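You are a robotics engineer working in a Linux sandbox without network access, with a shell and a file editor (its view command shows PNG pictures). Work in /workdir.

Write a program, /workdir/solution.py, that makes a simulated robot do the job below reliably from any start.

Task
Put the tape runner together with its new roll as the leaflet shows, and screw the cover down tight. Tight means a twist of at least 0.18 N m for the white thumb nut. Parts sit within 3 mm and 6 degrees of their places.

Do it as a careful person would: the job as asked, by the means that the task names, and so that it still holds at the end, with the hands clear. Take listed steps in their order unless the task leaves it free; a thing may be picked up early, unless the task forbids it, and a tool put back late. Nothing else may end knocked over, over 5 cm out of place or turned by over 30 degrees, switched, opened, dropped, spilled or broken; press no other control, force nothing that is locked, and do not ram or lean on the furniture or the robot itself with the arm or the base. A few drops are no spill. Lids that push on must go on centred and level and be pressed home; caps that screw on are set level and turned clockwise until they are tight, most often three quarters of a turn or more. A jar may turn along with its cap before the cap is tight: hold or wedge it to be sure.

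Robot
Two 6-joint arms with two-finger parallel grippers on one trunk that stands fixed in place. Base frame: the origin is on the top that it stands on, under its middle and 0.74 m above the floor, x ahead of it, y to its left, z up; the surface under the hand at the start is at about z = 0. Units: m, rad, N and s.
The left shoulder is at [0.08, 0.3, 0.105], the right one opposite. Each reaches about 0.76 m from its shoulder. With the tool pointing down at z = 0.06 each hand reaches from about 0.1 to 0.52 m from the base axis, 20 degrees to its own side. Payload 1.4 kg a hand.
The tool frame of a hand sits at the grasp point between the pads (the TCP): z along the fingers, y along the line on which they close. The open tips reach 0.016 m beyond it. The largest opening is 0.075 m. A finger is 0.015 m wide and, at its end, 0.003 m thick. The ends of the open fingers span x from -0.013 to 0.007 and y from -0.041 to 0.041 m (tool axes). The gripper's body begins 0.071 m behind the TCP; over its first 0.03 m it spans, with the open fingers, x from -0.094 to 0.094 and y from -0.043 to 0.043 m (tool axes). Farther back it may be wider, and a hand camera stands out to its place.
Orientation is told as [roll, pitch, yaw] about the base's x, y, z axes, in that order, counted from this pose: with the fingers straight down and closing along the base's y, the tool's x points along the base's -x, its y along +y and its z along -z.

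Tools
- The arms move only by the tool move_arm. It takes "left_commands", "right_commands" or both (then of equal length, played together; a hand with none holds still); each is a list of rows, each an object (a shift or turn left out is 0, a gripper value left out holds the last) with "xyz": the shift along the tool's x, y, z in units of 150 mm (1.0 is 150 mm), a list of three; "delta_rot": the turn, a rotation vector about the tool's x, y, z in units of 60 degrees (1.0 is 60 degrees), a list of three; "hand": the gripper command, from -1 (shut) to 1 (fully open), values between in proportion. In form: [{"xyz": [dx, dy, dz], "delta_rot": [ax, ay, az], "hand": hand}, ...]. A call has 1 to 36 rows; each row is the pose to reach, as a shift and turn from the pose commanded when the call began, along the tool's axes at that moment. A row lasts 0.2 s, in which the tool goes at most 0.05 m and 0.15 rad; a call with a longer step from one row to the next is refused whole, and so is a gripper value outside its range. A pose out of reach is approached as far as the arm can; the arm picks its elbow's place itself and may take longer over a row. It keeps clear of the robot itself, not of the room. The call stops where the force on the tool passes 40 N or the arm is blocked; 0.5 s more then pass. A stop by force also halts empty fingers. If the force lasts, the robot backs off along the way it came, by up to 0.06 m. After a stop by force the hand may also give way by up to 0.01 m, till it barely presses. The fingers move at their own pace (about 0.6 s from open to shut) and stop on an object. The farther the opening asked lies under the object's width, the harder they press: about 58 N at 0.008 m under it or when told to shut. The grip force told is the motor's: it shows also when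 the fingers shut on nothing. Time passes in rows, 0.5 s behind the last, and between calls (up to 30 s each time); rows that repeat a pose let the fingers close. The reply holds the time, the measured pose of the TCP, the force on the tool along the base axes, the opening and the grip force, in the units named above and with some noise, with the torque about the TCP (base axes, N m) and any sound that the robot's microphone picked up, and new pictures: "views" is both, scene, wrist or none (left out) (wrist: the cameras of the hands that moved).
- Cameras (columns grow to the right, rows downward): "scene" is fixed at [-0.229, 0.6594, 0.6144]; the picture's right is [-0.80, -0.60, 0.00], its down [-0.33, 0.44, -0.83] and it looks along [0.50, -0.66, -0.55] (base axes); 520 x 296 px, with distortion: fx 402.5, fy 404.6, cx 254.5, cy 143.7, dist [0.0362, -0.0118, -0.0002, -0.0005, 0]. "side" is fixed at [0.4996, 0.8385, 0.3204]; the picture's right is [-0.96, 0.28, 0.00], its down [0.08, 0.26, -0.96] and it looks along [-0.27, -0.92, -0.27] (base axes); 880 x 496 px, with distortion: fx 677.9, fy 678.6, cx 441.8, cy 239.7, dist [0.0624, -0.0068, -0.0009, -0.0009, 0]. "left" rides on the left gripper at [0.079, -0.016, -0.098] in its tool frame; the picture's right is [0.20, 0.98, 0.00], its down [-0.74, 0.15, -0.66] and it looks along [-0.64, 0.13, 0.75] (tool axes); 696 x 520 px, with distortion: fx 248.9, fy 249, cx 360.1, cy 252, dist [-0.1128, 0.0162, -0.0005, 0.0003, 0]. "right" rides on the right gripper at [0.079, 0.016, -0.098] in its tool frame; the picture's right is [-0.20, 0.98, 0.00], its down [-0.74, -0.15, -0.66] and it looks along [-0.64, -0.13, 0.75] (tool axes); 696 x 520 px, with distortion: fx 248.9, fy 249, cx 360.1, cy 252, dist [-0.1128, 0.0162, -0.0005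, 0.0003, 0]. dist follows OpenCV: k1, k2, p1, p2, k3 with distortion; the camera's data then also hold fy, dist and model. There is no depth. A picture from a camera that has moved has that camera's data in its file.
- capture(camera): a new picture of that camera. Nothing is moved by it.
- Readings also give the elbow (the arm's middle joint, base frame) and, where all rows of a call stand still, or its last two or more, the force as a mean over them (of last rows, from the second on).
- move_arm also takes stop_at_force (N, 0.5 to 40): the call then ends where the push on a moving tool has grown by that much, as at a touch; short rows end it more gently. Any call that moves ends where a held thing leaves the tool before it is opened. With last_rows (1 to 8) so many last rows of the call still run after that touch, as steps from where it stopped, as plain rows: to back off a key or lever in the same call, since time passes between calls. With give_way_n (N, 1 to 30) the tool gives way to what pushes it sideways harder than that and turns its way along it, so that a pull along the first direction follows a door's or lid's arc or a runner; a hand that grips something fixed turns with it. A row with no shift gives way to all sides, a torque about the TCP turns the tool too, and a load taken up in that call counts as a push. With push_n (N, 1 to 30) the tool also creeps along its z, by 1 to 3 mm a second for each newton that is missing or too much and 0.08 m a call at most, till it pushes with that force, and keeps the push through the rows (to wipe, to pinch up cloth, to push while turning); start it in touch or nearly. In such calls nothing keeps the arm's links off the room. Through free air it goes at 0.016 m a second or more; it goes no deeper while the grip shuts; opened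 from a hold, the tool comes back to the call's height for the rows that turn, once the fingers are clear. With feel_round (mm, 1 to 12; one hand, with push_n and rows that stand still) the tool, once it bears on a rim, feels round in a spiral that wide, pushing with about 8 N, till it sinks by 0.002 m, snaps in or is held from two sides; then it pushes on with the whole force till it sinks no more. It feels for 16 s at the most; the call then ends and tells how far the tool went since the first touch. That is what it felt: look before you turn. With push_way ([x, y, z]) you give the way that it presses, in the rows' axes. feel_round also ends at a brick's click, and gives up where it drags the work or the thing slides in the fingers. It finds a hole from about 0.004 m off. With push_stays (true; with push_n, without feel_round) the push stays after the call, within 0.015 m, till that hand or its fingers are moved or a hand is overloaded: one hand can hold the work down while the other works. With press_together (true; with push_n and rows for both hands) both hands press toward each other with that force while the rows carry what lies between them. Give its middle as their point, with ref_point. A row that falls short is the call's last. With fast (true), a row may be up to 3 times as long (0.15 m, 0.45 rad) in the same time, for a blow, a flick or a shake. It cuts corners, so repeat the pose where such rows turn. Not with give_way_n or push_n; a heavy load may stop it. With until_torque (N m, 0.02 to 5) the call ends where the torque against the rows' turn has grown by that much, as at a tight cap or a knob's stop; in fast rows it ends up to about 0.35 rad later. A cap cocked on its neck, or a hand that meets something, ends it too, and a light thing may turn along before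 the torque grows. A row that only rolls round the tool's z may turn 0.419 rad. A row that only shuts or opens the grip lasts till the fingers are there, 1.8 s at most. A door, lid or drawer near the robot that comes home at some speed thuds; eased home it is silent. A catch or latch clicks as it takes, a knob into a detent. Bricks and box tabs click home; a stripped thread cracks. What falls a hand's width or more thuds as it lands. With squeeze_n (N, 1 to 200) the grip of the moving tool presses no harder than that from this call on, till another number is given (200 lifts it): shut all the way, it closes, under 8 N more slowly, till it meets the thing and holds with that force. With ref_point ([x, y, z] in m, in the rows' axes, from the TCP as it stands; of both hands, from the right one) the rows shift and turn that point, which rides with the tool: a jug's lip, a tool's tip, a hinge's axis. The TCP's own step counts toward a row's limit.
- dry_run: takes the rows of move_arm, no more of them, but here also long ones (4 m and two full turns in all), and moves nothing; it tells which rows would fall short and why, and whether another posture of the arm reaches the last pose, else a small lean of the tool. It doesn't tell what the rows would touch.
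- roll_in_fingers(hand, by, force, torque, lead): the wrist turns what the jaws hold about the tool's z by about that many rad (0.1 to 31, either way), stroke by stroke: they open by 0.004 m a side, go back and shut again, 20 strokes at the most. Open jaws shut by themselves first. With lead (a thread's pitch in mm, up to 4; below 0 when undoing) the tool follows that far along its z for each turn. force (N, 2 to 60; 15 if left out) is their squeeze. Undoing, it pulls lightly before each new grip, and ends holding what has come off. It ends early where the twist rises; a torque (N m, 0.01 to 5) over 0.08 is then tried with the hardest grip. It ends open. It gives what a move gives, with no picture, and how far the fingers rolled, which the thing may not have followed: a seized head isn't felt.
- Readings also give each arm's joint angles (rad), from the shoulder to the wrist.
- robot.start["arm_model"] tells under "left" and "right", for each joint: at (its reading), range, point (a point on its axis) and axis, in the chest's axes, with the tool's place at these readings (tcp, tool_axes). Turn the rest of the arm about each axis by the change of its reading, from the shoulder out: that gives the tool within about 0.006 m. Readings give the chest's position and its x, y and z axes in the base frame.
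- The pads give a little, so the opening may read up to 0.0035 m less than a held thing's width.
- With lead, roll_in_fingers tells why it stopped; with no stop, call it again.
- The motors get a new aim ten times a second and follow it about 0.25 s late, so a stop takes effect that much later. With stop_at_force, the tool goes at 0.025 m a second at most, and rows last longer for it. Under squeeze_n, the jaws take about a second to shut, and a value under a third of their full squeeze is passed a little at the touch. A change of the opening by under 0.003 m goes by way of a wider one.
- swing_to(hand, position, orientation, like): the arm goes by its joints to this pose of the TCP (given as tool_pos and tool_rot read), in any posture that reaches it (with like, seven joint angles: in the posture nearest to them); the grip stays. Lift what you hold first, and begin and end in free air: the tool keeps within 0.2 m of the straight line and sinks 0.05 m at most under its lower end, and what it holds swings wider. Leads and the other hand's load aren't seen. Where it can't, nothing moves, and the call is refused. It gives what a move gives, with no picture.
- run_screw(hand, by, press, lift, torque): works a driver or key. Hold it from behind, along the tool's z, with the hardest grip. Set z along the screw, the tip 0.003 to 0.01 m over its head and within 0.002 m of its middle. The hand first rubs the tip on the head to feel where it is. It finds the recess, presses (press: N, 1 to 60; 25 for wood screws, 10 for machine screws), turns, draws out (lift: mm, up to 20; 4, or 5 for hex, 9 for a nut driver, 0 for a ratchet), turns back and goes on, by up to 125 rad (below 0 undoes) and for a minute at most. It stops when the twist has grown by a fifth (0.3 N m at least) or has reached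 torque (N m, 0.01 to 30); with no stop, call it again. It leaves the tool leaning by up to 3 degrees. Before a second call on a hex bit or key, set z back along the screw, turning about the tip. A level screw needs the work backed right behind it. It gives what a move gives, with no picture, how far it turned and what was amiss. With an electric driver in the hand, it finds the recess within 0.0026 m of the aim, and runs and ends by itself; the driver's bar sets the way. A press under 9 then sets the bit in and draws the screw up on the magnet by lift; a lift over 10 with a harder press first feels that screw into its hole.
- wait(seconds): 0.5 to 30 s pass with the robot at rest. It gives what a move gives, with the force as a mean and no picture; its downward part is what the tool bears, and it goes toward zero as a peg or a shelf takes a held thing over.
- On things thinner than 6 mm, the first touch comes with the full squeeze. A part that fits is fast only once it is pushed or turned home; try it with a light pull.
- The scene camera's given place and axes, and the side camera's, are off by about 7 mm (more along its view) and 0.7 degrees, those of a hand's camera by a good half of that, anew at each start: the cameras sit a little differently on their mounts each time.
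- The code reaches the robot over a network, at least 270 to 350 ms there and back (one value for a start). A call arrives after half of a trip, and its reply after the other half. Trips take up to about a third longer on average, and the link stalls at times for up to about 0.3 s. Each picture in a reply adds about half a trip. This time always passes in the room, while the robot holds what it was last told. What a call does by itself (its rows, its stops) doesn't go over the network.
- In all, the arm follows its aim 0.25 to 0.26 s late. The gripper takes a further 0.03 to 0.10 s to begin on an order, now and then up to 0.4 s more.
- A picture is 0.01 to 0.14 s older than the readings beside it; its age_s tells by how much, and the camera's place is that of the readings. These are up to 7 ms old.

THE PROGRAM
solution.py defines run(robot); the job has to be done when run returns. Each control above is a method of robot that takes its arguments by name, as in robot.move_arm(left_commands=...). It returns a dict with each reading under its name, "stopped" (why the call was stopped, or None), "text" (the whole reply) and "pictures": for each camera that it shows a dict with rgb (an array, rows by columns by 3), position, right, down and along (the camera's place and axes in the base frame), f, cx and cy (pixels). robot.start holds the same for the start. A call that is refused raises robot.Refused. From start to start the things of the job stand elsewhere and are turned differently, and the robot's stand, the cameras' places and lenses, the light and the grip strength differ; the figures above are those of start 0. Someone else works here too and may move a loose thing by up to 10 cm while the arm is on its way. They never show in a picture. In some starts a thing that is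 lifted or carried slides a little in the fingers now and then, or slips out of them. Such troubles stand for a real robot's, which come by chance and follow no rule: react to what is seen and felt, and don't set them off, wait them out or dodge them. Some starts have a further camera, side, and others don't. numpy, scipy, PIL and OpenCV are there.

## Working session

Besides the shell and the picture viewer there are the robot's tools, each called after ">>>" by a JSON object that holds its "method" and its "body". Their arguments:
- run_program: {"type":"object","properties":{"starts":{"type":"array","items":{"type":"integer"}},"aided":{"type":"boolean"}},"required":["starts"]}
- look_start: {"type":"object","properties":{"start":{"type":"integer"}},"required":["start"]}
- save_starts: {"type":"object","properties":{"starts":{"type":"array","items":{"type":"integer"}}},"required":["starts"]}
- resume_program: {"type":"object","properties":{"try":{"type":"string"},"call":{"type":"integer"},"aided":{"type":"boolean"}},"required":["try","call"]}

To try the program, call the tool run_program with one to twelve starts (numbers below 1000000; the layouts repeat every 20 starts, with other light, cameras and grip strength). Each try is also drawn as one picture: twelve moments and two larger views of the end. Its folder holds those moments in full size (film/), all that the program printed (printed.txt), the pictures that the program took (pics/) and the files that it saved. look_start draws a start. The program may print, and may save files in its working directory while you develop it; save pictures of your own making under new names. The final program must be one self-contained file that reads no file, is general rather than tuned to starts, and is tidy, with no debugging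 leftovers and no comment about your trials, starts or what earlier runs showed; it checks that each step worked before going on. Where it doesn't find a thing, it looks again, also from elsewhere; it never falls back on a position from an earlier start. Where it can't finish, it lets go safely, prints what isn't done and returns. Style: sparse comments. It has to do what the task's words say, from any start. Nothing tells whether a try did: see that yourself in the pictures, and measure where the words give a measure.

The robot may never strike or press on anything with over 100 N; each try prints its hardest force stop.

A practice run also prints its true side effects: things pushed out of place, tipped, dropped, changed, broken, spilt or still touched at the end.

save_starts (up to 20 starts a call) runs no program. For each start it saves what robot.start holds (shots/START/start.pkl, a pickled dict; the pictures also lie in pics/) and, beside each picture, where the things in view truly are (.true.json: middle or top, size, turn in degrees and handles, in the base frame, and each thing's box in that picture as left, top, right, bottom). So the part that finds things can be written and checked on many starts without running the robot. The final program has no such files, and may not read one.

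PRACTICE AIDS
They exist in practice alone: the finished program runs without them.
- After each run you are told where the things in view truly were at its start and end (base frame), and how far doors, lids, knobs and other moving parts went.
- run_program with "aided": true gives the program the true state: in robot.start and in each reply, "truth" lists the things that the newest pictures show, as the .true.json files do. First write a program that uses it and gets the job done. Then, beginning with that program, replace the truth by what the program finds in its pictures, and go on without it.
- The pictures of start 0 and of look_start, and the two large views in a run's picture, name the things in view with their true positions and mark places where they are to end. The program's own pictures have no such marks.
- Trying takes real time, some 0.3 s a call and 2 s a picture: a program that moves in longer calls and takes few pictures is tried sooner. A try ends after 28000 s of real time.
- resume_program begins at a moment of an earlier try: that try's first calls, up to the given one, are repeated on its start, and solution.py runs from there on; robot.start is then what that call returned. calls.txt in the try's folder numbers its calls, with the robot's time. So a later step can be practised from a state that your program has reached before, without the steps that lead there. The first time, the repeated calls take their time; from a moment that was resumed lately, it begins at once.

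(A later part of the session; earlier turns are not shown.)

View /tmp/m_side.png

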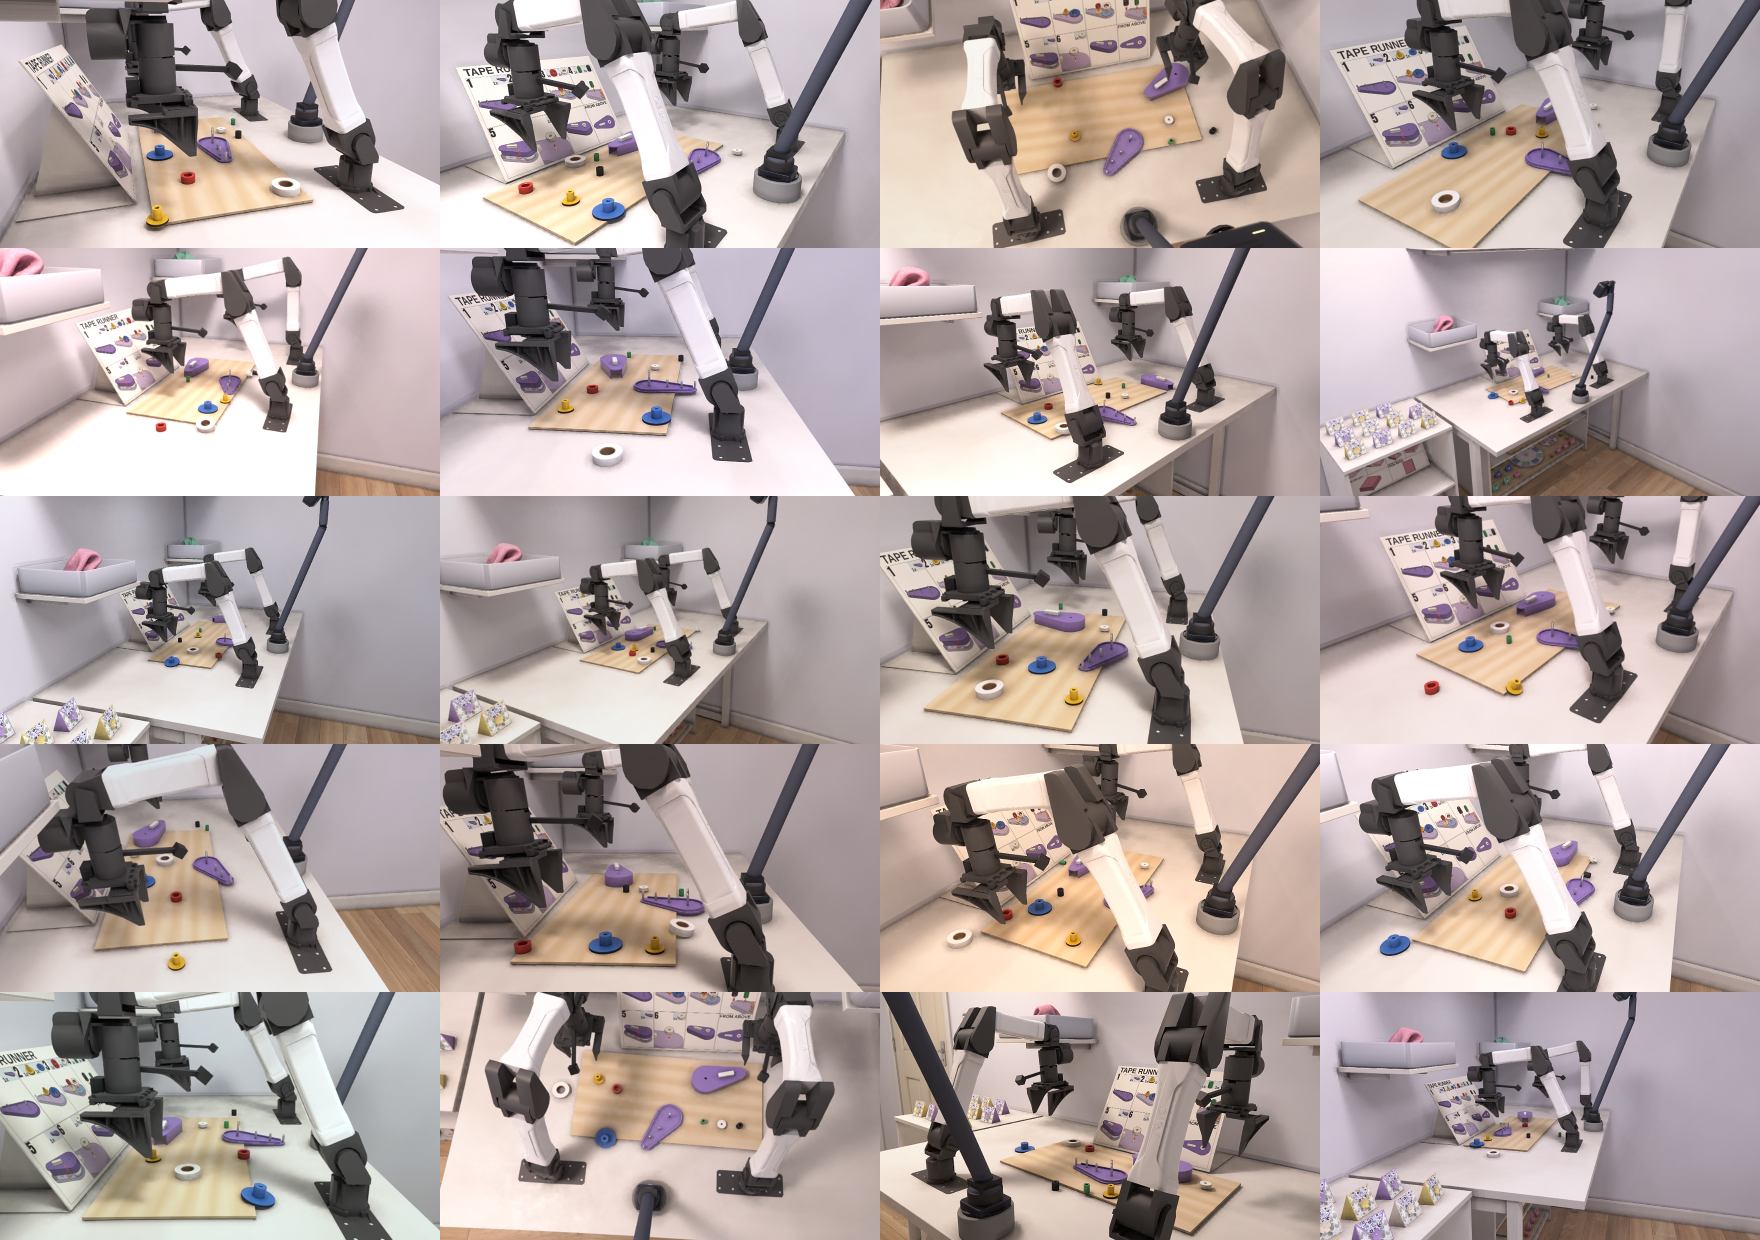

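```bash
cd /workdir; python3 -c "
import json
for s in range(20):
    print(s,[(x['name'],x['tilt'],x['foot_top_z'],x['yaw']) for x in json.load(open(f'shots/{s}/pics/000_left.true.json'))['things'] if x['tilt']!=0])
import pickle
for s in range(20):
    d=pickle.load(open(f'shots/{s}/start.pkl','rb'))
    print(s,[(c,p['rgb'].shape[:2],p['f'],p['position'].round(2).tolist()) for c,p in d['pictures'].items() if c in('scene','side','left')])
"
python3 -c "
import cv2,numpy as np
for c,sc in (('scene',0.85),):
    ims=[cv2.resize(cv2.imread(f'shots/{s}/pics/000_{c}.png'),(440,248),interpolation=cv2.INTER_AREA) for s in range(20)]
    cv2.imwrite(f'/tmp/m_{c}.png',np.vstack([np.hstack(ims[i*4:i*4+4]) for i in range(5)]))
"
```

```text
0 []
1 [('tape runner case', 9, [-0.002, 0.063], -84.0)]
2 [('new tape roll', 10, [-0.002, 0.026], -53.0)]
3 []
4 [('new tape roll', 12, [-0.001, 0.027], -77.0), ('black nose roller', 90, [-0.002, 0.02], -100.0), ('white thumb nut', 50, [-0.007, 0.032], -124.0)]
5 []
6 [('tape runner case', 4, [0.0, 0.062], 8.0)]
7 [('large drive wheel', 8, [-0.002, 0.036], -138.0), ('small drive wheel', 18, [-0.002, 0.036], -107.0), ('red winding spool', 22, [-0.002, 0.027], -39.0)]
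8 [('tape runner case', 5, [-0.001, 0.064], 18.0), ('large drive wheel', 14, [-0.003, 0.043], 60.0), ('tape runner cover', 5, [-0.001, 0.056], -142.0)]
9 [('white thumb nut', 38, [-0.005, 0.028], 7.0)]
10 []
11 [('small drive wheel', 20, [-0.002, 0.037], 164.0), ('black nose roller', 90, [-0.002, 0.02], -92.0)]
12 []
13 [('new tape roll', 12, [-0.002, 0.028], -149.0)]
14 [('green guide roller', 90, [-0.003, 0.017], -82.0)]
15 [('tape runner case', 8, [0.0, 0.062], -93.0), ('black nose roller', 90, [-0.002, 0.02], -94.0), ('white thumb nut', 38, [-0.006, 0.029], -125.0)]
16 [('tape runner case', 4, [-0.001, 0.062], -12.0), ('large drive wheel', 11, [-0.002, 0.039], -28.0)]
17 [('large drive wheel', 15, [-0.003, 0.043], -157.0)]
18 []
19 []
0 [('scene', (296, 520), 402.5, [-0.23, 0.66, 0.61]), ('left', (520, 696), 248.9, [0.32, 0.28, 0.23]), ('side', (496, 880), 677.9, [0.5, 0.84, 0.32])]
1 [('scene', (296, 520), 352.5, [-0.1, -0.32, 0.81]), ('left', (520, 696), 248.9, [0.32, 0.28, 0.23]), ('side', (496, 880), 677.9, [-0.19, 0.72, 0.37])]
2 [('scene', (296, 520), 402.5, [-0.48, 1.27, 1.02]), ('left', (520, 696), 248.9, [0.32, 0.28, 0.23]), ('side', (496, 880), 674.5, [-0.1, 0.13, 1.01])]
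3 [('scene', (296, 520), 402.5, [-0.12, -0.28, 0.87]), ('left', (520, 696), 248.9, [0.32, 0.28, 0.23]), ('side', (496, 880), 677.9, [-0.12, 0.81, 0.46])]
4 [('scene', (296, 520), 402.5, [-0.13, -0.28, 0.88]), ('left', (520, 696), 248.9, [0.32, 0.28, 0.23]), ('side', (496, 880), 677.9, [-0.04, 1.26, 0.49])]
5 [('scene', (296, 520), 397.1, [-0.1, 0.18, 0.97]), ('left', (520, 696), 248.9, [0.32, 0.28, 0.23]), ('side', (496, 880), 677.9, [0.14, 0.93, 0.33])]
6 [('scene', (296, 520), 402.5, [-0.27, 0.92, 1.35]), ('left', (520, 696), 248.9, [0.32, 0.28, 0.23]), ('side', (496, 880), 677.9, [-0.52, 0.83, 0.46])]
7 [('scene', (296, 520), 368.4, [0.09, -0.01, 1.02]), ('left', (520, 696), 248.9, [0.32, 0.28, 0.23]), ('side', (496, 880), 677.9, [-1.12, 1.43, 0.92])]
8 [('scene', (296, 520), 402.5, [-0.25, 0.46, 0.73]), ('left', (520, 696), 248.9, [0.32, 0.28, 0.23]), ('side', (496, 880), 677.9, [-0.2, 1.48, 0.59])]
9 [('scene', (296, 520), 390.0, [0.3, 0.77, 0.57]), ('left', (520, 696), 248.9, [0.32, 0.28, 0.23]), ('side', (496, 880), 677.9, [-0.46, 1.39, 0.56])]
10 [('scene', (296, 520), 402.5, [-0.15, -0.39, 0.8]), ('left', (520, 696), 248.9, [0.32, 0.28, 0.23]), ('side', (496, 880), 677.9, [0.07, 0.85, 0.38])]
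11 [('scene', (296, 520), 336.4, [0.35, 0.81, 0.74]), ('left', (520, 696), 248.9, [0.32, 0.28, 0.24]), ('side', (496, 880), 677.9, [-0.17, 0.87, 0.44])]
12 [('scene', (296, 520), 402.5, [-0.14, 0.54, 0.8]), ('left', (520, 696), 248.9, [0.32, 0.28, 0.21]), ('side', (496, 880), 658.7, [0.3, 0.84, 0.52])]
13 [('scene', (296, 520), 345.9, [-0.14, -0.09, 0.97]), ('left', (520, 696), 248.9, [0.31, 0.2, 0.23]), ('side', (496, 880), 677.9, [0.17, 0.77, 0.31])]
14 [('scene', (296, 520), 401.8, [0.41, -0.51, 0.86]), ('left', (520, 696), 248.9, [0.32, 0.28, 0.21]), ('side', (496, 880), 677.9, [-0.04, 0.78, 0.52])]
15 [('scene', (296, 520), 402.5, [-0.17, -0.52, 0.78]), ('left', (520, 696), 248.9, [0.32, 0.28, 0.22]), ('side', (496, 880), 677.9, [-0.06, 0.81, 0.53])]
16 [('scene', (296, 520), 347.8, [0.06, 0.11, 1.01]), ('left', (520, 696), 248.9, [0.32, 0.28, 0.22]), ('side', (496, 880), 677.9, [0.28, 0.84, 0.32])]
17 [('scene', (296, 520), 384.0, [-0.09, 0.64, 0.68]), ('left', (520, 696), 248.9, [0.31, 0.2, 0.23]), ('side', (496, 880), 642.7, [0.0, -0.03, 1.01])]
18 [('scene', (296, 520), 402.5, [-0.4, 0.8, 0.84]), ('left', (520, 696), 248.9, [0.32, 0.28, 0.23]), ('side', (496, 880), 677.9, [-0.33, -0.55, 0.35])]
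19 [('scene', (296, 520), 398.4, [0.09, 0.88, 0.68]), ('left', (520, 696), 248.9, [0.32, 0.28, 0.23]), ('side', (496, 880), 677.9, [-0.16, 1.73, 0.45])]
```

View /tmp/m_scene.png

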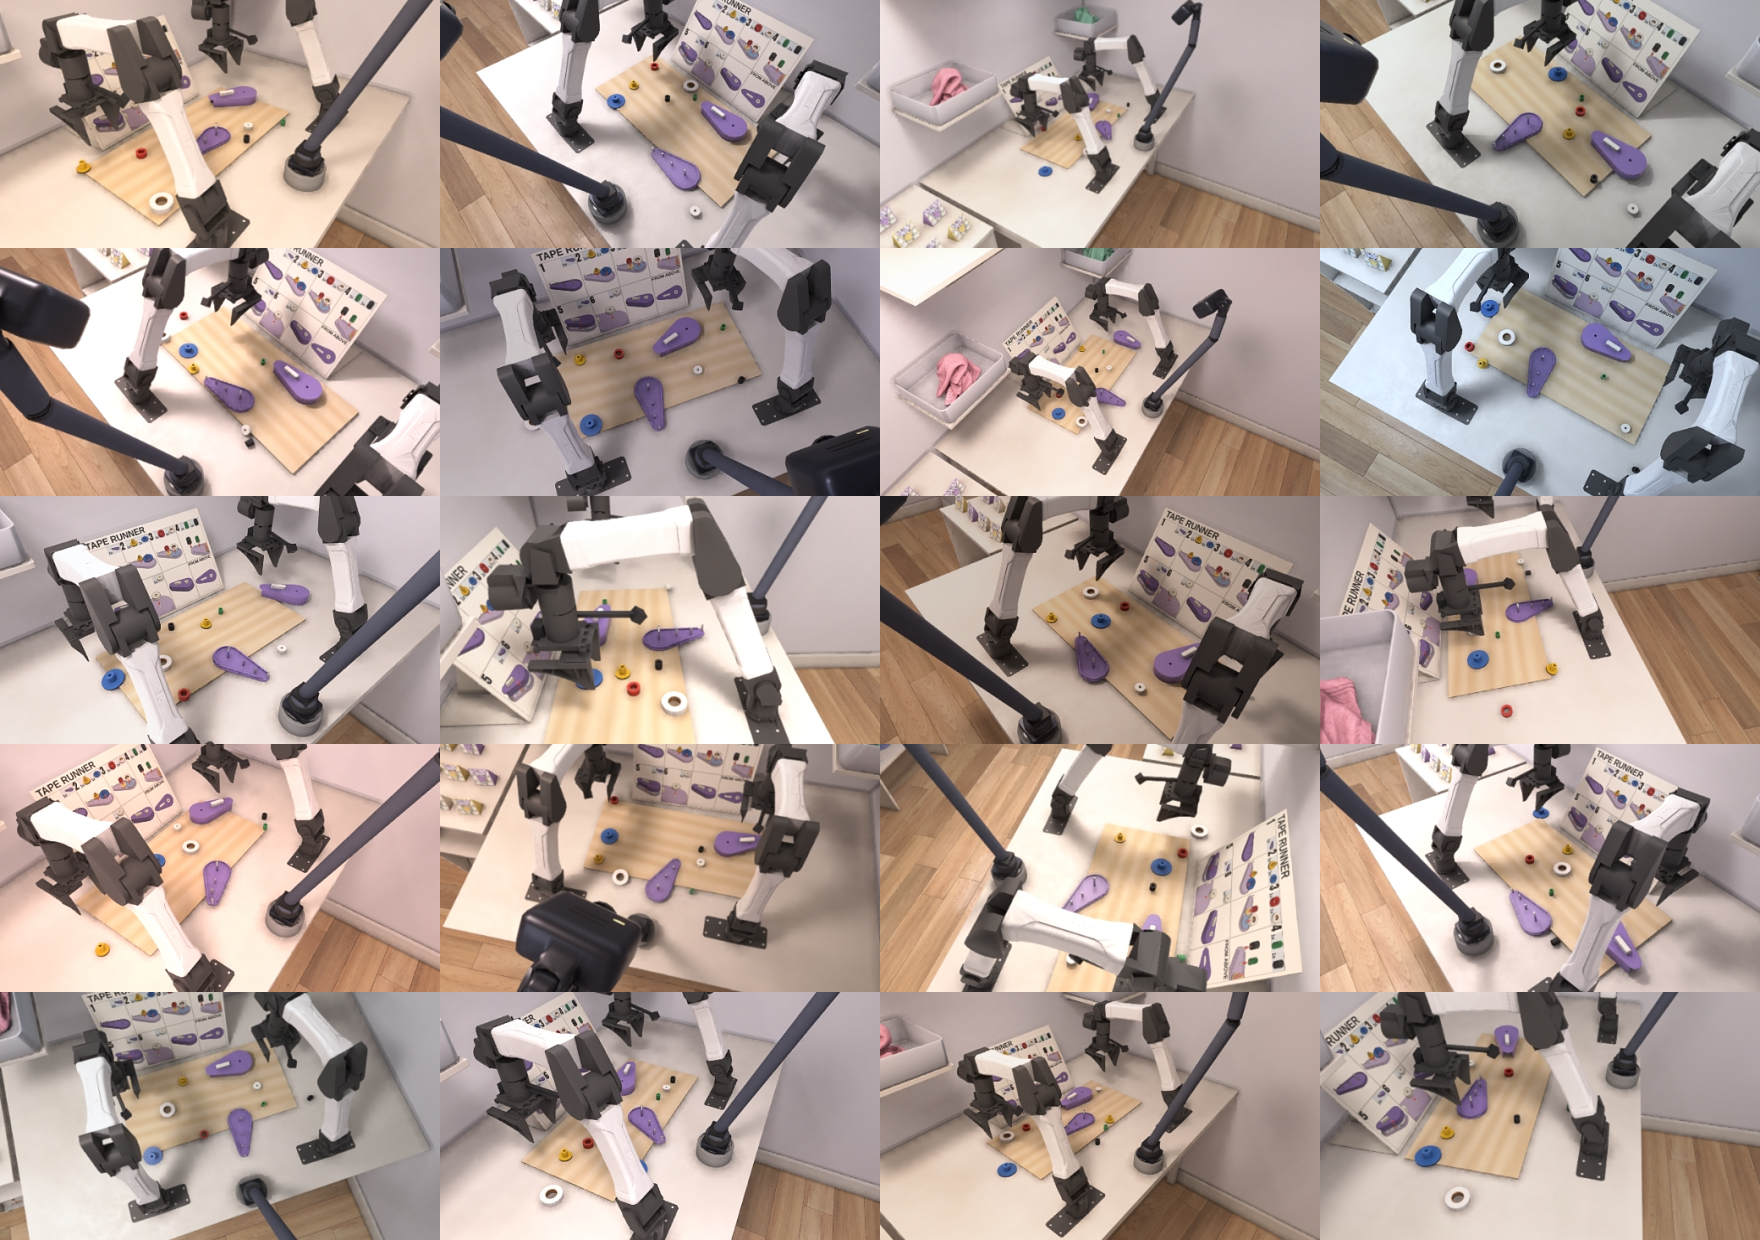

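```bash
mkdir -p /workdir/dev && cd /workdir/dev && cat > kin.py <<'E'
import numpy as np, pickle
from scipy.spatial.transform import Rotation as Rot
R0=np.diag([-1.,1.,-1.])
def rv(v): return Rot.from_rotvec(v).as_matrix()
def lg(R): return Rot.from_matrix(R).as_rotvec()
def rpy(r): return Rot.from_euler('xyz',r).as_matrix()@R0
class Kin:
    def __init__(s,m,chest):
        s.at=np.array(m['at']); s.rng=np.array(m['range']); s.pt=np.array(m['point'])+chest
        s.ax=np.array(m['axis']); s.tcp=np.array(m['tcp'])+chest
        s.R=Rot.from_matrix(np.array(m['tool_axes']).T).as_matrix()
        s.js=[i for i in range(7) if np.linalg.norm(s.ax[i])>.5]
        for i in s.js: s.ax[i]/=np.linalg.norm(s.ax[i])
    def fk(s,q,jac=False):
        R=np.eye(3);t=np.zeros(3);A=[];P=[]
        for i in s.js:
            A.append(R@s.ax[i]);P.append(R@s.pt[i]+t)
            Ri=rv(s.ax[i]*(q[i]-s.at[i]))
            t=t+R@(s.pt[i]-Ri@s.pt[i]);R=R@Ri
        p=R@s.tcp+t
        if jac:
            A=np.array(A);P=np.array(P)
            return p,R@s.R,np.vstack([np.cross(A,p-P).T,A.T]),P
        return p,R@s.R
    def ik(s,p,R,q=None):
        q=s.at.copy() if q is None else np.array(q,float)
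        for it in range(60):
            p0,Rr,J,_=s.fk(q,True)
            e=np.r_[p-p0,lg(R@Rr.T)*.2];J=J*np.r_[1,1,1,.2,.2,.2][:,None]
            if np.abs(e).max()<2e-5: break
            d=np.linalg.solve(J.T@J+1e-5*np.eye(6),J.T@e)
            d*=min(1,.4/np.abs(d).max())
            q[s.js]+=d;q=np.clip(q,s.rng[:,0],s.rng[:,1])
        return q,np.linalg.norm(e)
if __name__=='__main__':
    d=pickle.load(open('../shots/0/start.pkl','rb'))
    k=Kin(d['arm_model']['left'],np.array(d['chest position']))
    for pitch in (0,-10,-20,-30):
        print('pitch',pitch)
        for z in (0.01,0.04,0.08,0.12,0.16,0.2,0.25,0.3):
            ok=[r for r in np.arange(0.05,0.7,0.01) if k.ik(np.array([0.06+r,0.3,z]),rpy([0,np.radians(pitch),0]))[1]<1e-3]
            print('  z',z,(round(min(ok),2),round(max(ok),2),len(ok)) if ok else None)
E
python3 kin.py
```

```text
pitch 0
  z 0.01 (np.float64(0.05), np.float64(0.46), 42)
  z 0.04 (np.float64(0.05), np.float64(0.45), 41)
  z 0.08 (np.float64(0.05), np.float64(0.43), 39)
  z 0.12 (np.float64(0.06), np.float64(0.39), 34)
  z 0.16 (np.float64(0.13), np.float64(0.32), 20)
  z 0.2 None
  z 0.25 None
  z 0.3 None
pitch -10
  z 0.01 (np.float64(0.05), np.float64(0.51), 47)
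  z 0.04 (np.float64(0.05), np.float64(0.5), 46)
  z 0.08 (np.float64(0.05), np.float64(0.48), 44)
  z 0.12 (np.float64(0.05), np.float64(0.45), 41)
  z 0.16 (np.float64(0.09), np.float64(0.41), 33)
  z 0.2 (np.float64(0.16), np.float64(0.35), 20)
  z 0.25 None
  z 0.3 None
pitch -20
  z 0.01 (np.float64(0.05), np.float64(0.55), 51)
  z 0.04 (np.float64(0.05), np.float64(0.54), 50)
  z 0.08 (np.float64(0.05), np.float64(0.53), 49)
  z 0.12 (np.float64(0.05), np.float64(0.51), 47)
  z 0.16 (np.float64(0.07), np.float64(0.48), 42)
  z 0.2 (np.float64(0.11), np.float64(0.44), 34)
  z 0.25 (np.float64(0.2), np.float64(0.35), 16)
  z 0.3 None
pitch -30
  z 0.01 (np.float64(0.06), np.float64(0.6), 55)
  z 0.04 (np.float64(0.05), np.float64(0.59), 55)
  z 0.08 (np.float64(0.05), np.float64(0.57), 53)
  z 0.12 (np.float64(0.05), np.float64(0.55), 51)
  z 0.16 (np.float64(0.06), np.float64(0.53), 48)
  z 0.2 (np.float64(0.08), np.float64(0.5), 43)
  z 0.25 (np.float64(0.13), np.float64(0.45), 33)
  z 0.3 (np.float64(0.23), np.float64(0.35), 13)
```

```bash
cd /workdir/dev && sed -n '1,/^if __name__/p' kin.py | grep -v '^if __name__' > base.py && cat >> base.py <<'E'
class Arm:
    def __init__(s,robot,side):
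        s.r=robot;s.side=side;s.last=robot.start
        s.k=Kin(robot.start['arm_model'][side],np.array(robot.start['chest position'])) if 'arm_model' in robot.start else None
    @property
    def p(s): return np.array(s.last[s.side+'_tool_pos'])
    @property
    def R(s): return rpy(s.last[s.side+'_tool_rot'])
    def rows(s,rows,**kw):
        s.last=s.r.move_arm(**{s.side+'_commands':rows},**kw)
        if s.last['stopped']: print('STOP',s.last['stopped'])
        return s.last
    def go(s,p,R,hand=None,v=0.035,w=0.12,**kw):
        d=s.R.T@(np.array(p)-s.p);a=lg(s.R.T@R)
        n=max(1,int(np.ceil(max(np.linalg.norm(d)/v,np.linalg.norm(a)/w))))
        rows=[dict(xyz=(d*(i+1)/n/.15).tolist(),delta_rot=(a*(i+1)/n/(np.pi/3)).tolist()) for i in range(n)]
        if hand is not None:
            for r in rows: r['hand']=hand
        return s.rows(rows+[rows[-1]],**kw)
    def pic(s):
        s.last=s.r.capture(camera=s.side); return s.last['pictures'][s.side]
def D(*a): return np.radians(a)
E
cat > x1.py <<'E'
def run(robot):
    L=Arm(robot,'left');Rr=Arm(robot,'right');log=[]
    def shot(A,p,e):
        o=A.go(p,rpy(D(*e)));print(p,e,'->',A.p,np.degrees(o[A.side+'_tool_rot']).round(1),o['t'])
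        A.pic();log.append(A.last)
    shot(L,[0.42,0.22,0.22],[0,-35,-10])
    print(L.last['text']);print(L.last.keys())
    shot(L,[0.45,0.20,0.16],[0,-30,-5])
    shot(L,[0.45,0.08,0.16],[0,-30,-5])
    shot(L,[0.50,0.18,0.24],[0,-40,-5])
    shot(L,[0.50,0.06,0.24],[0,-40,-15])
    shot(L,[0.36,0.2,0.14],[0,-5,-15])
    shot(L,[0.27,0.10,0.10],[0,0,-20])
    shot(L,[0.25,0.07,0.075],[0,0,-20])
    shot(L,[0.25,0.10,0.075],[0,0,-90])
    shot(L,[0.25,0.30,0.13],[0,0,0])
    shot(Rr,[0.45,-0.10,0.16],[0,-30,5])
    shot(Rr,[0.50,-0.08,0.24],[0,-40,5])
    shot(Rr,[0.33,-0.2,0.13],[0,0,5])
    shot(Rr,[0.30,-0.2,0.07],[0,0,5])
    shot(Rr,[0.21,-0.09,0.05],[0,0,30])
    shot(Rr,[0.18,-0.04,0.05],[0,0,40])
    pickle.dump(log,open('log.pkl','wb'))
E
cat base.py x1.py > ../solution.py
```

```text
(no output)
```

>>> {"method": "run_program", "body": {"starts": [0], "aided": true}}

```text
start 0: the program crashed; ended at 3 s after 2 calls; force stops 0; side effects: none; picture: runs/002_start0/film.png
truly, at the start (base frame, m): tape runner case middle [0.28, 0.048, 0.033], turned -90.0 degrees; large drive wheel middle [0.424, 0.046, 0.021], turned -133.0 degrees; small drive wheel middle [0.459, 0.333, 0.021], turned -79.0 degrees; new tape roll middle [0.21, 0.296, 0.016], turned 146.0 degrees; red winding spool middle [0.384, 0.203, 0.016], turned -56.0 degrees; black nose roller middle [0.195, -0.03, 0.018], turned 76.0 degrees; green guide roller middle [0.16, -0.185, 0.01], turned -94.0 degrees; tape runner cover middle [0.366, -0.196, 0.031], turned -122.0 degrees; white thumb nut middle [0.229, -0.09, 0.015], turned 99.0 degrees; runner project board middle [0.32, 0.04, 0.004], turned -90.0 degrees; leaflet middle [0.586, 0.045, 0.133], turned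 -90.0 degrees
truly, at the end (base frame, m): tape runner case middle [0.28, 0.048, 0.033], turned -90.0 degrees; large drive wheel middle [0.424, 0.046, 0.021], turned -133.0 degrees; small drive wheel middle [0.459, 0.333, 0.021], turned -79.0 degrees; new tape roll middle [0.21, 0.296, 0.016], turned 146.0 degrees; red winding spool middle [0.384, 0.203, 0.016], turned -56.0 degrees; black nose roller middle [0.195, -0.03, 0.018], turned 76.0 degrees; green guide roller middle [0.16, -0.185, 0.01], turned -94.0 degrees; tape runner cover middle [0.366, -0.196, 0.031], turned -122.0 degrees; white thumb nut middle [0.229, -0.09, 0.015], turned 99.0 degrees; leaflet middle [0.586, 0.045, 0.133], turned -90.0 degrees; runner project board middle [0.32, 0.04, 0.004], turned -90.0 degrees
[0.42, 0.22, 0.22] [0, -35, -10] -> [0.4193 0.2195 0.2185] [ -0.1 -34.6 -10.4] 2.1
taken
dict_keys(['stopped', 'text', 'taken', 'truth', 'pictures'])
Traceback (most recent call last):
  File "solution.py", line 64, in run
    shot(L,[0.45,0.20,0.16],[0,-30,-5])
    ~~~~^^^^^^^^^^^^^^^^^^^^^^^^^^^^^^^
  File "solution.py", line 60, in shot
    o=A.go(p,rpy(D(*e)));print(p,e,'->',A.p,np.degrees(o[A.side+'_tool_rot']).round(1),o['t'])
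  File "solution.py", line 48, in go
    d=s.R.T@(np.array(p)-s.p);a=lg(s.R.T@R)
      ^^^
  File "solution.py", line 42, in R
    def R(s): return rpy(s.last[s.side+'_tool_rot'])
                         ~~~~~~^^^^^^^^^^^^^^^^^^^^
KeyError: 'left_tool_rot'
```

```bash
cd /workdir/dev && python3 - <<'E'
s=open('base.py').read()
s=s.replace("s.last=s.r.capture(camera=s.side); return s.last['pictures'][s.side]","s.last={**s.last,**s.r.capture(camera=s.side)}; return s.last['pictures'][s.side]")
open('base.py','w').write(s)
E
cat base.py x1.py > ../solution.py
```

```text
(no output)
```

>>> {"method": "run_program", "body": {"starts": [0], "aided": true}}

```text
start 0: the program ran to its end; ended at 40 s after 32 calls; force stops 0; side effects: none; picture: runs/003_start0/film.png
truly, at the start (base frame, m): tape runner case middle [0.28, 0.048, 0.033], turned -90.0 degrees; large drive wheel middle [0.424, 0.046, 0.021], turned -133.0 degrees; small drive wheel middle [0.459, 0.333, 0.021], turned -79.0 degrees; new tape roll middle [0.21, 0.296, 0.016], turned 146.0 degrees; red winding spool middle [0.384, 0.203, 0.016], turned -56.0 degrees; black nose roller middle [0.195, -0.03, 0.018], turned 76.0 degrees; green guide roller middle [0.16, -0.185, 0.01], turned -94.0 degrees; tape runner cover middle [0.366, -0.196, 0.031], turned -122.0 degrees; white thumb nut middle [0.229, -0.09, 0.015], turned 99.0 degrees; runner project board middle [0.32, 0.04, 0.004], turned -90.0 degrees; leaflet middle [0.586, 0.045, 0.133], turned -90.0 degrees
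truly, at the end (base frame, m): tape runner case middle [0.28, 0.048, 0.033], turned -90.0 degrees; large drive wheel middle [0.424, 0.046, 0.021], turned -133.0 degrees; small drive wheel middle [0.459, 0.333, 0.021], turned -79.0 degrees; new tape roll middle [0.21, 0.296, 0.016], turned 146.0 degrees; red winding spool middle [0.384, 0.203, 0.016], turned -56.0 degrees; black nose roller middle [0.195, -0.03, 0.018], turned 76.0 degrees; green guide roller middle [0.16, -0.185, 0.01], turned -94.0 degrees; tape runner cover middle [0.366, -0.196, 0.031], turned -122.0 degrees; white thumb nut middle [0.229, -0.09, 0.015], turned 99.0 degrees; runner project board middle [0.32, 0.04, 0.004], turned -90.0 degrees; leaflet middle [0.586, 0.045, 0.133], turned -90.0 degrees
[0.42, 0.22, 0.22] [0, -35, -10] -> [0.4193 0.2197 0.2185] [  0.1 -34.8 -10.3] 2.1
taken
dict_keys(['stopped', 'text', 't', 'left_tool_pos', 'left_tool_rot', 'left_wrist_force', 'left_torque', 'left_grip_width', 'left_gripper_force', 'left_joint angles', 'left_elbow', 'right_tool_pos', 'right_tool_rot', 'right_wrist_force', 'right_torque', 'right_grip_width', 'right_gripper_force', 'right_joint angles', 'right_elbow', "left joints allow a turn about the tool's z of", 'chest position', 'chest axes', 'truth', 'pictures', 'taken'])
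[0.45, 0.2, 0.16] [0, -30, -5] -> [0.4511 0.1988 0.1631] [ -0.1 -30.3  -4.9] 4.0
[0.45, 0.08, 0.16] [0, -30, -5] -> [0.4518 0.0798 0.1596] [ -0.4 -30.3  -5. ] 6.3
[0.5, 0.18, 0.24] [0, -40, -5] -> [0.4989 0.1816 0.2384] [  0.1 -39.6  -4.3] 8.6
[0.5, 0.06, 0.24] [0, -40, -15] -> [0.5   0.059 0.243] [  0.1 -40.4 -15.7] 10.9
[0.36, 0.2, 0.14] [0, -5, -15] -> [0.3593 0.1995 0.1405] [  0.2  -4.7 -14.6] 13.8
[0.27, 0.1, 0.1] [0, 0, -20] -> [0.2691 0.1025 0.1018] [  0.1   0.1 -20.4] 16.1
[0.25, 0.07, 0.075] [0, 0, -20] -> [0.249  0.0697 0.0747] [ -0.2  -0.4 -20.2] 18.1
[0.25, 0.1, 0.075] [0, 0, -90] -> [0.2496 0.0988 0.0722] [ -0.4   0.3 -89.2] 21.8
[0.25, 0.3, 0.13] [0, 0, 0] -> [0.2519 0.3015 0.1291] [ 0.  -0.1 -0.6] 26.0
[0.45, -0.1, 0.16] [0, -30, 5] -> [ 0.4485 -0.1003  0.1595] [ -0.3 -29.6   5.4] 28.5
[0.5, -0.08, 0.24] [0, -40, 5] -> [ 0.5022 -0.0787  0.2429] [  1.1 -40.6   4. ] 30.6
[0.33, -0.2, 0.13] [0, 0, 5] -> [ 0.3276 -0.2017  0.1299] [-0.8  0.3  4.9] 33.5
[0.3, -0.2, 0.07] [0, 0, 5] -> [ 0.3004 -0.2008  0.07  ] [0.1 0.  5.3] 35.4
[0.21, -0.09, 0.05] [0, 0, 30] -> [ 0.2098 -0.0918  0.0494] [ 0.2  0.1 29.9] 37.9
[0.18, -0.04, 0.05] [0, 0, 40] -> [ 0.1802 -0.0365  0.0522] [ 0.1 -0.5 40.1] 39.7
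```

```bash
cd /workdir; ls runs/*; ls runs/003*/pics | head -50; cat runs/003*/calls.txt | head -20
```

```text
runs/002_start0:
calls.txt
film
film.png
pics
printed.txt
solution.py

runs/003_start0:
calls.txt
film
film.png
log.pkl
pics
printed.txt
solution.py
000_left.json
000_left.png
000_right.json
000_right.png
000_scene.json
000_scene.png
000_side.json
000_side.png
002_left.json
002_left.png
004_left.json
004_left.png
007_left.json
007_left.png
009_left.json
009_left.png
011_left.json
011_left.png
014_left.json
014_left.png
016_left.json
016_left.png
018_left.json
018_left.png
021_left.json
021_left.png
023_left.json
023_left.png
026_right.json
026_right.png
028_right.json
028_right.png
030_right.json
030_right.png
033_right.json
033_right.png
035_right.json
035_right.png
038_right.json
038_right.png
1 2.1 s move_arm
2 2.4 s capture
3 4.0 s move_arm
4 4.3 s capture
5 6.3 s move_arm
6 6.6 s capture
7 8.6 s move_arm
8 8.9 s capture
9 10.9 s move_arm
10 11.2 s capture
11 13.8 s move_arm
12 14.1 s capture
13 16.1 s move_arm
14 16.4 s capture
15 18.1 s move_arm
16 18.4 s capture
17 21.8 s move_arm
18 22.1 s capture
19 26.0 s move_arm
20 26.3 s capture
```

```bash
cd /workdir/runs/003_start0/pics; python3 -c "
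import cv2,numpy as np
f=lambda n:cv2.rotate(cv2.imread(n),cv2.ROTATE_180)
cv2.imwrite('/tmp/a.png',np.vstack([np.hstack([f('004_left.png'),f('007_left.png')]),np.hstack([f('011_left.png'),f('026_right.png')])]))
"
```

```text
(no output)
```

View /tmp/a.png

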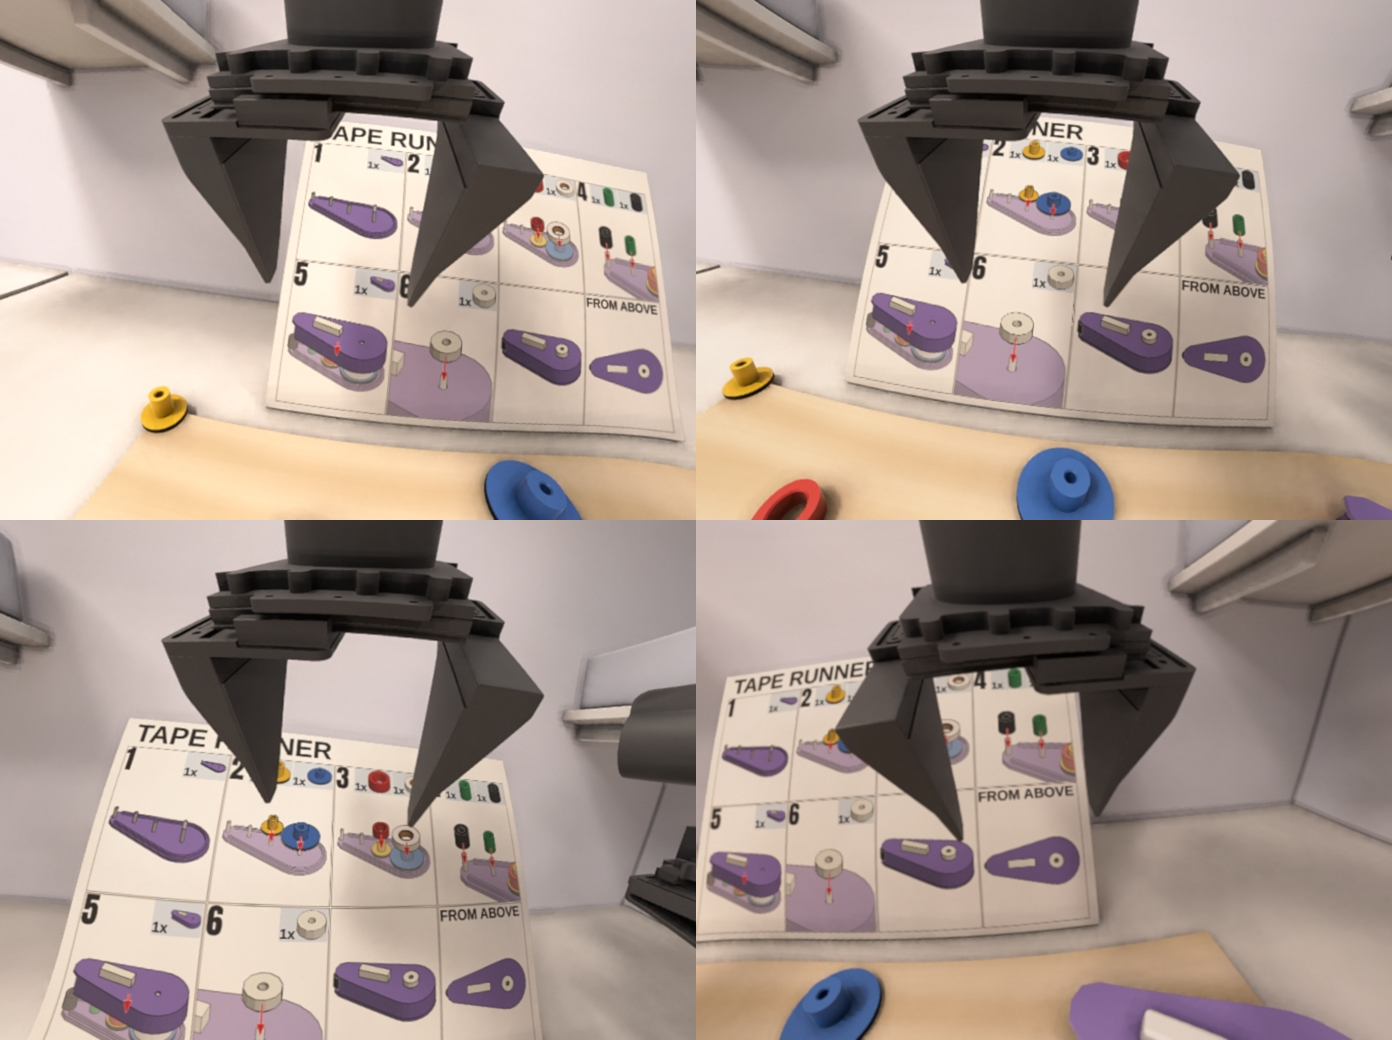

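```bash
cd /workdir/runs/003_start0/pics; python3 -c "
import cv2,numpy as np
f=lambda n:cv2.rotate(cv2.imread(n),cv2.ROTATE_180)
cv2.imwrite('/tmp/a.png',np.vstack([np.hstack([f('016_left.png'),f('018_left.png')]),np.hstack([f('021_left.png'),f('033_right.png')]),np.hstack([f('035_right.png'),f('038_right.png')])]))
cv2.imwrite('/tmp/b.png',cv2.resize(f('011_left.png')[220:520,60:560],None,fx=2.6,fy=2.6,interpolation=cv2.INTER_CUBIC))
"
```

```text
(no output)
```

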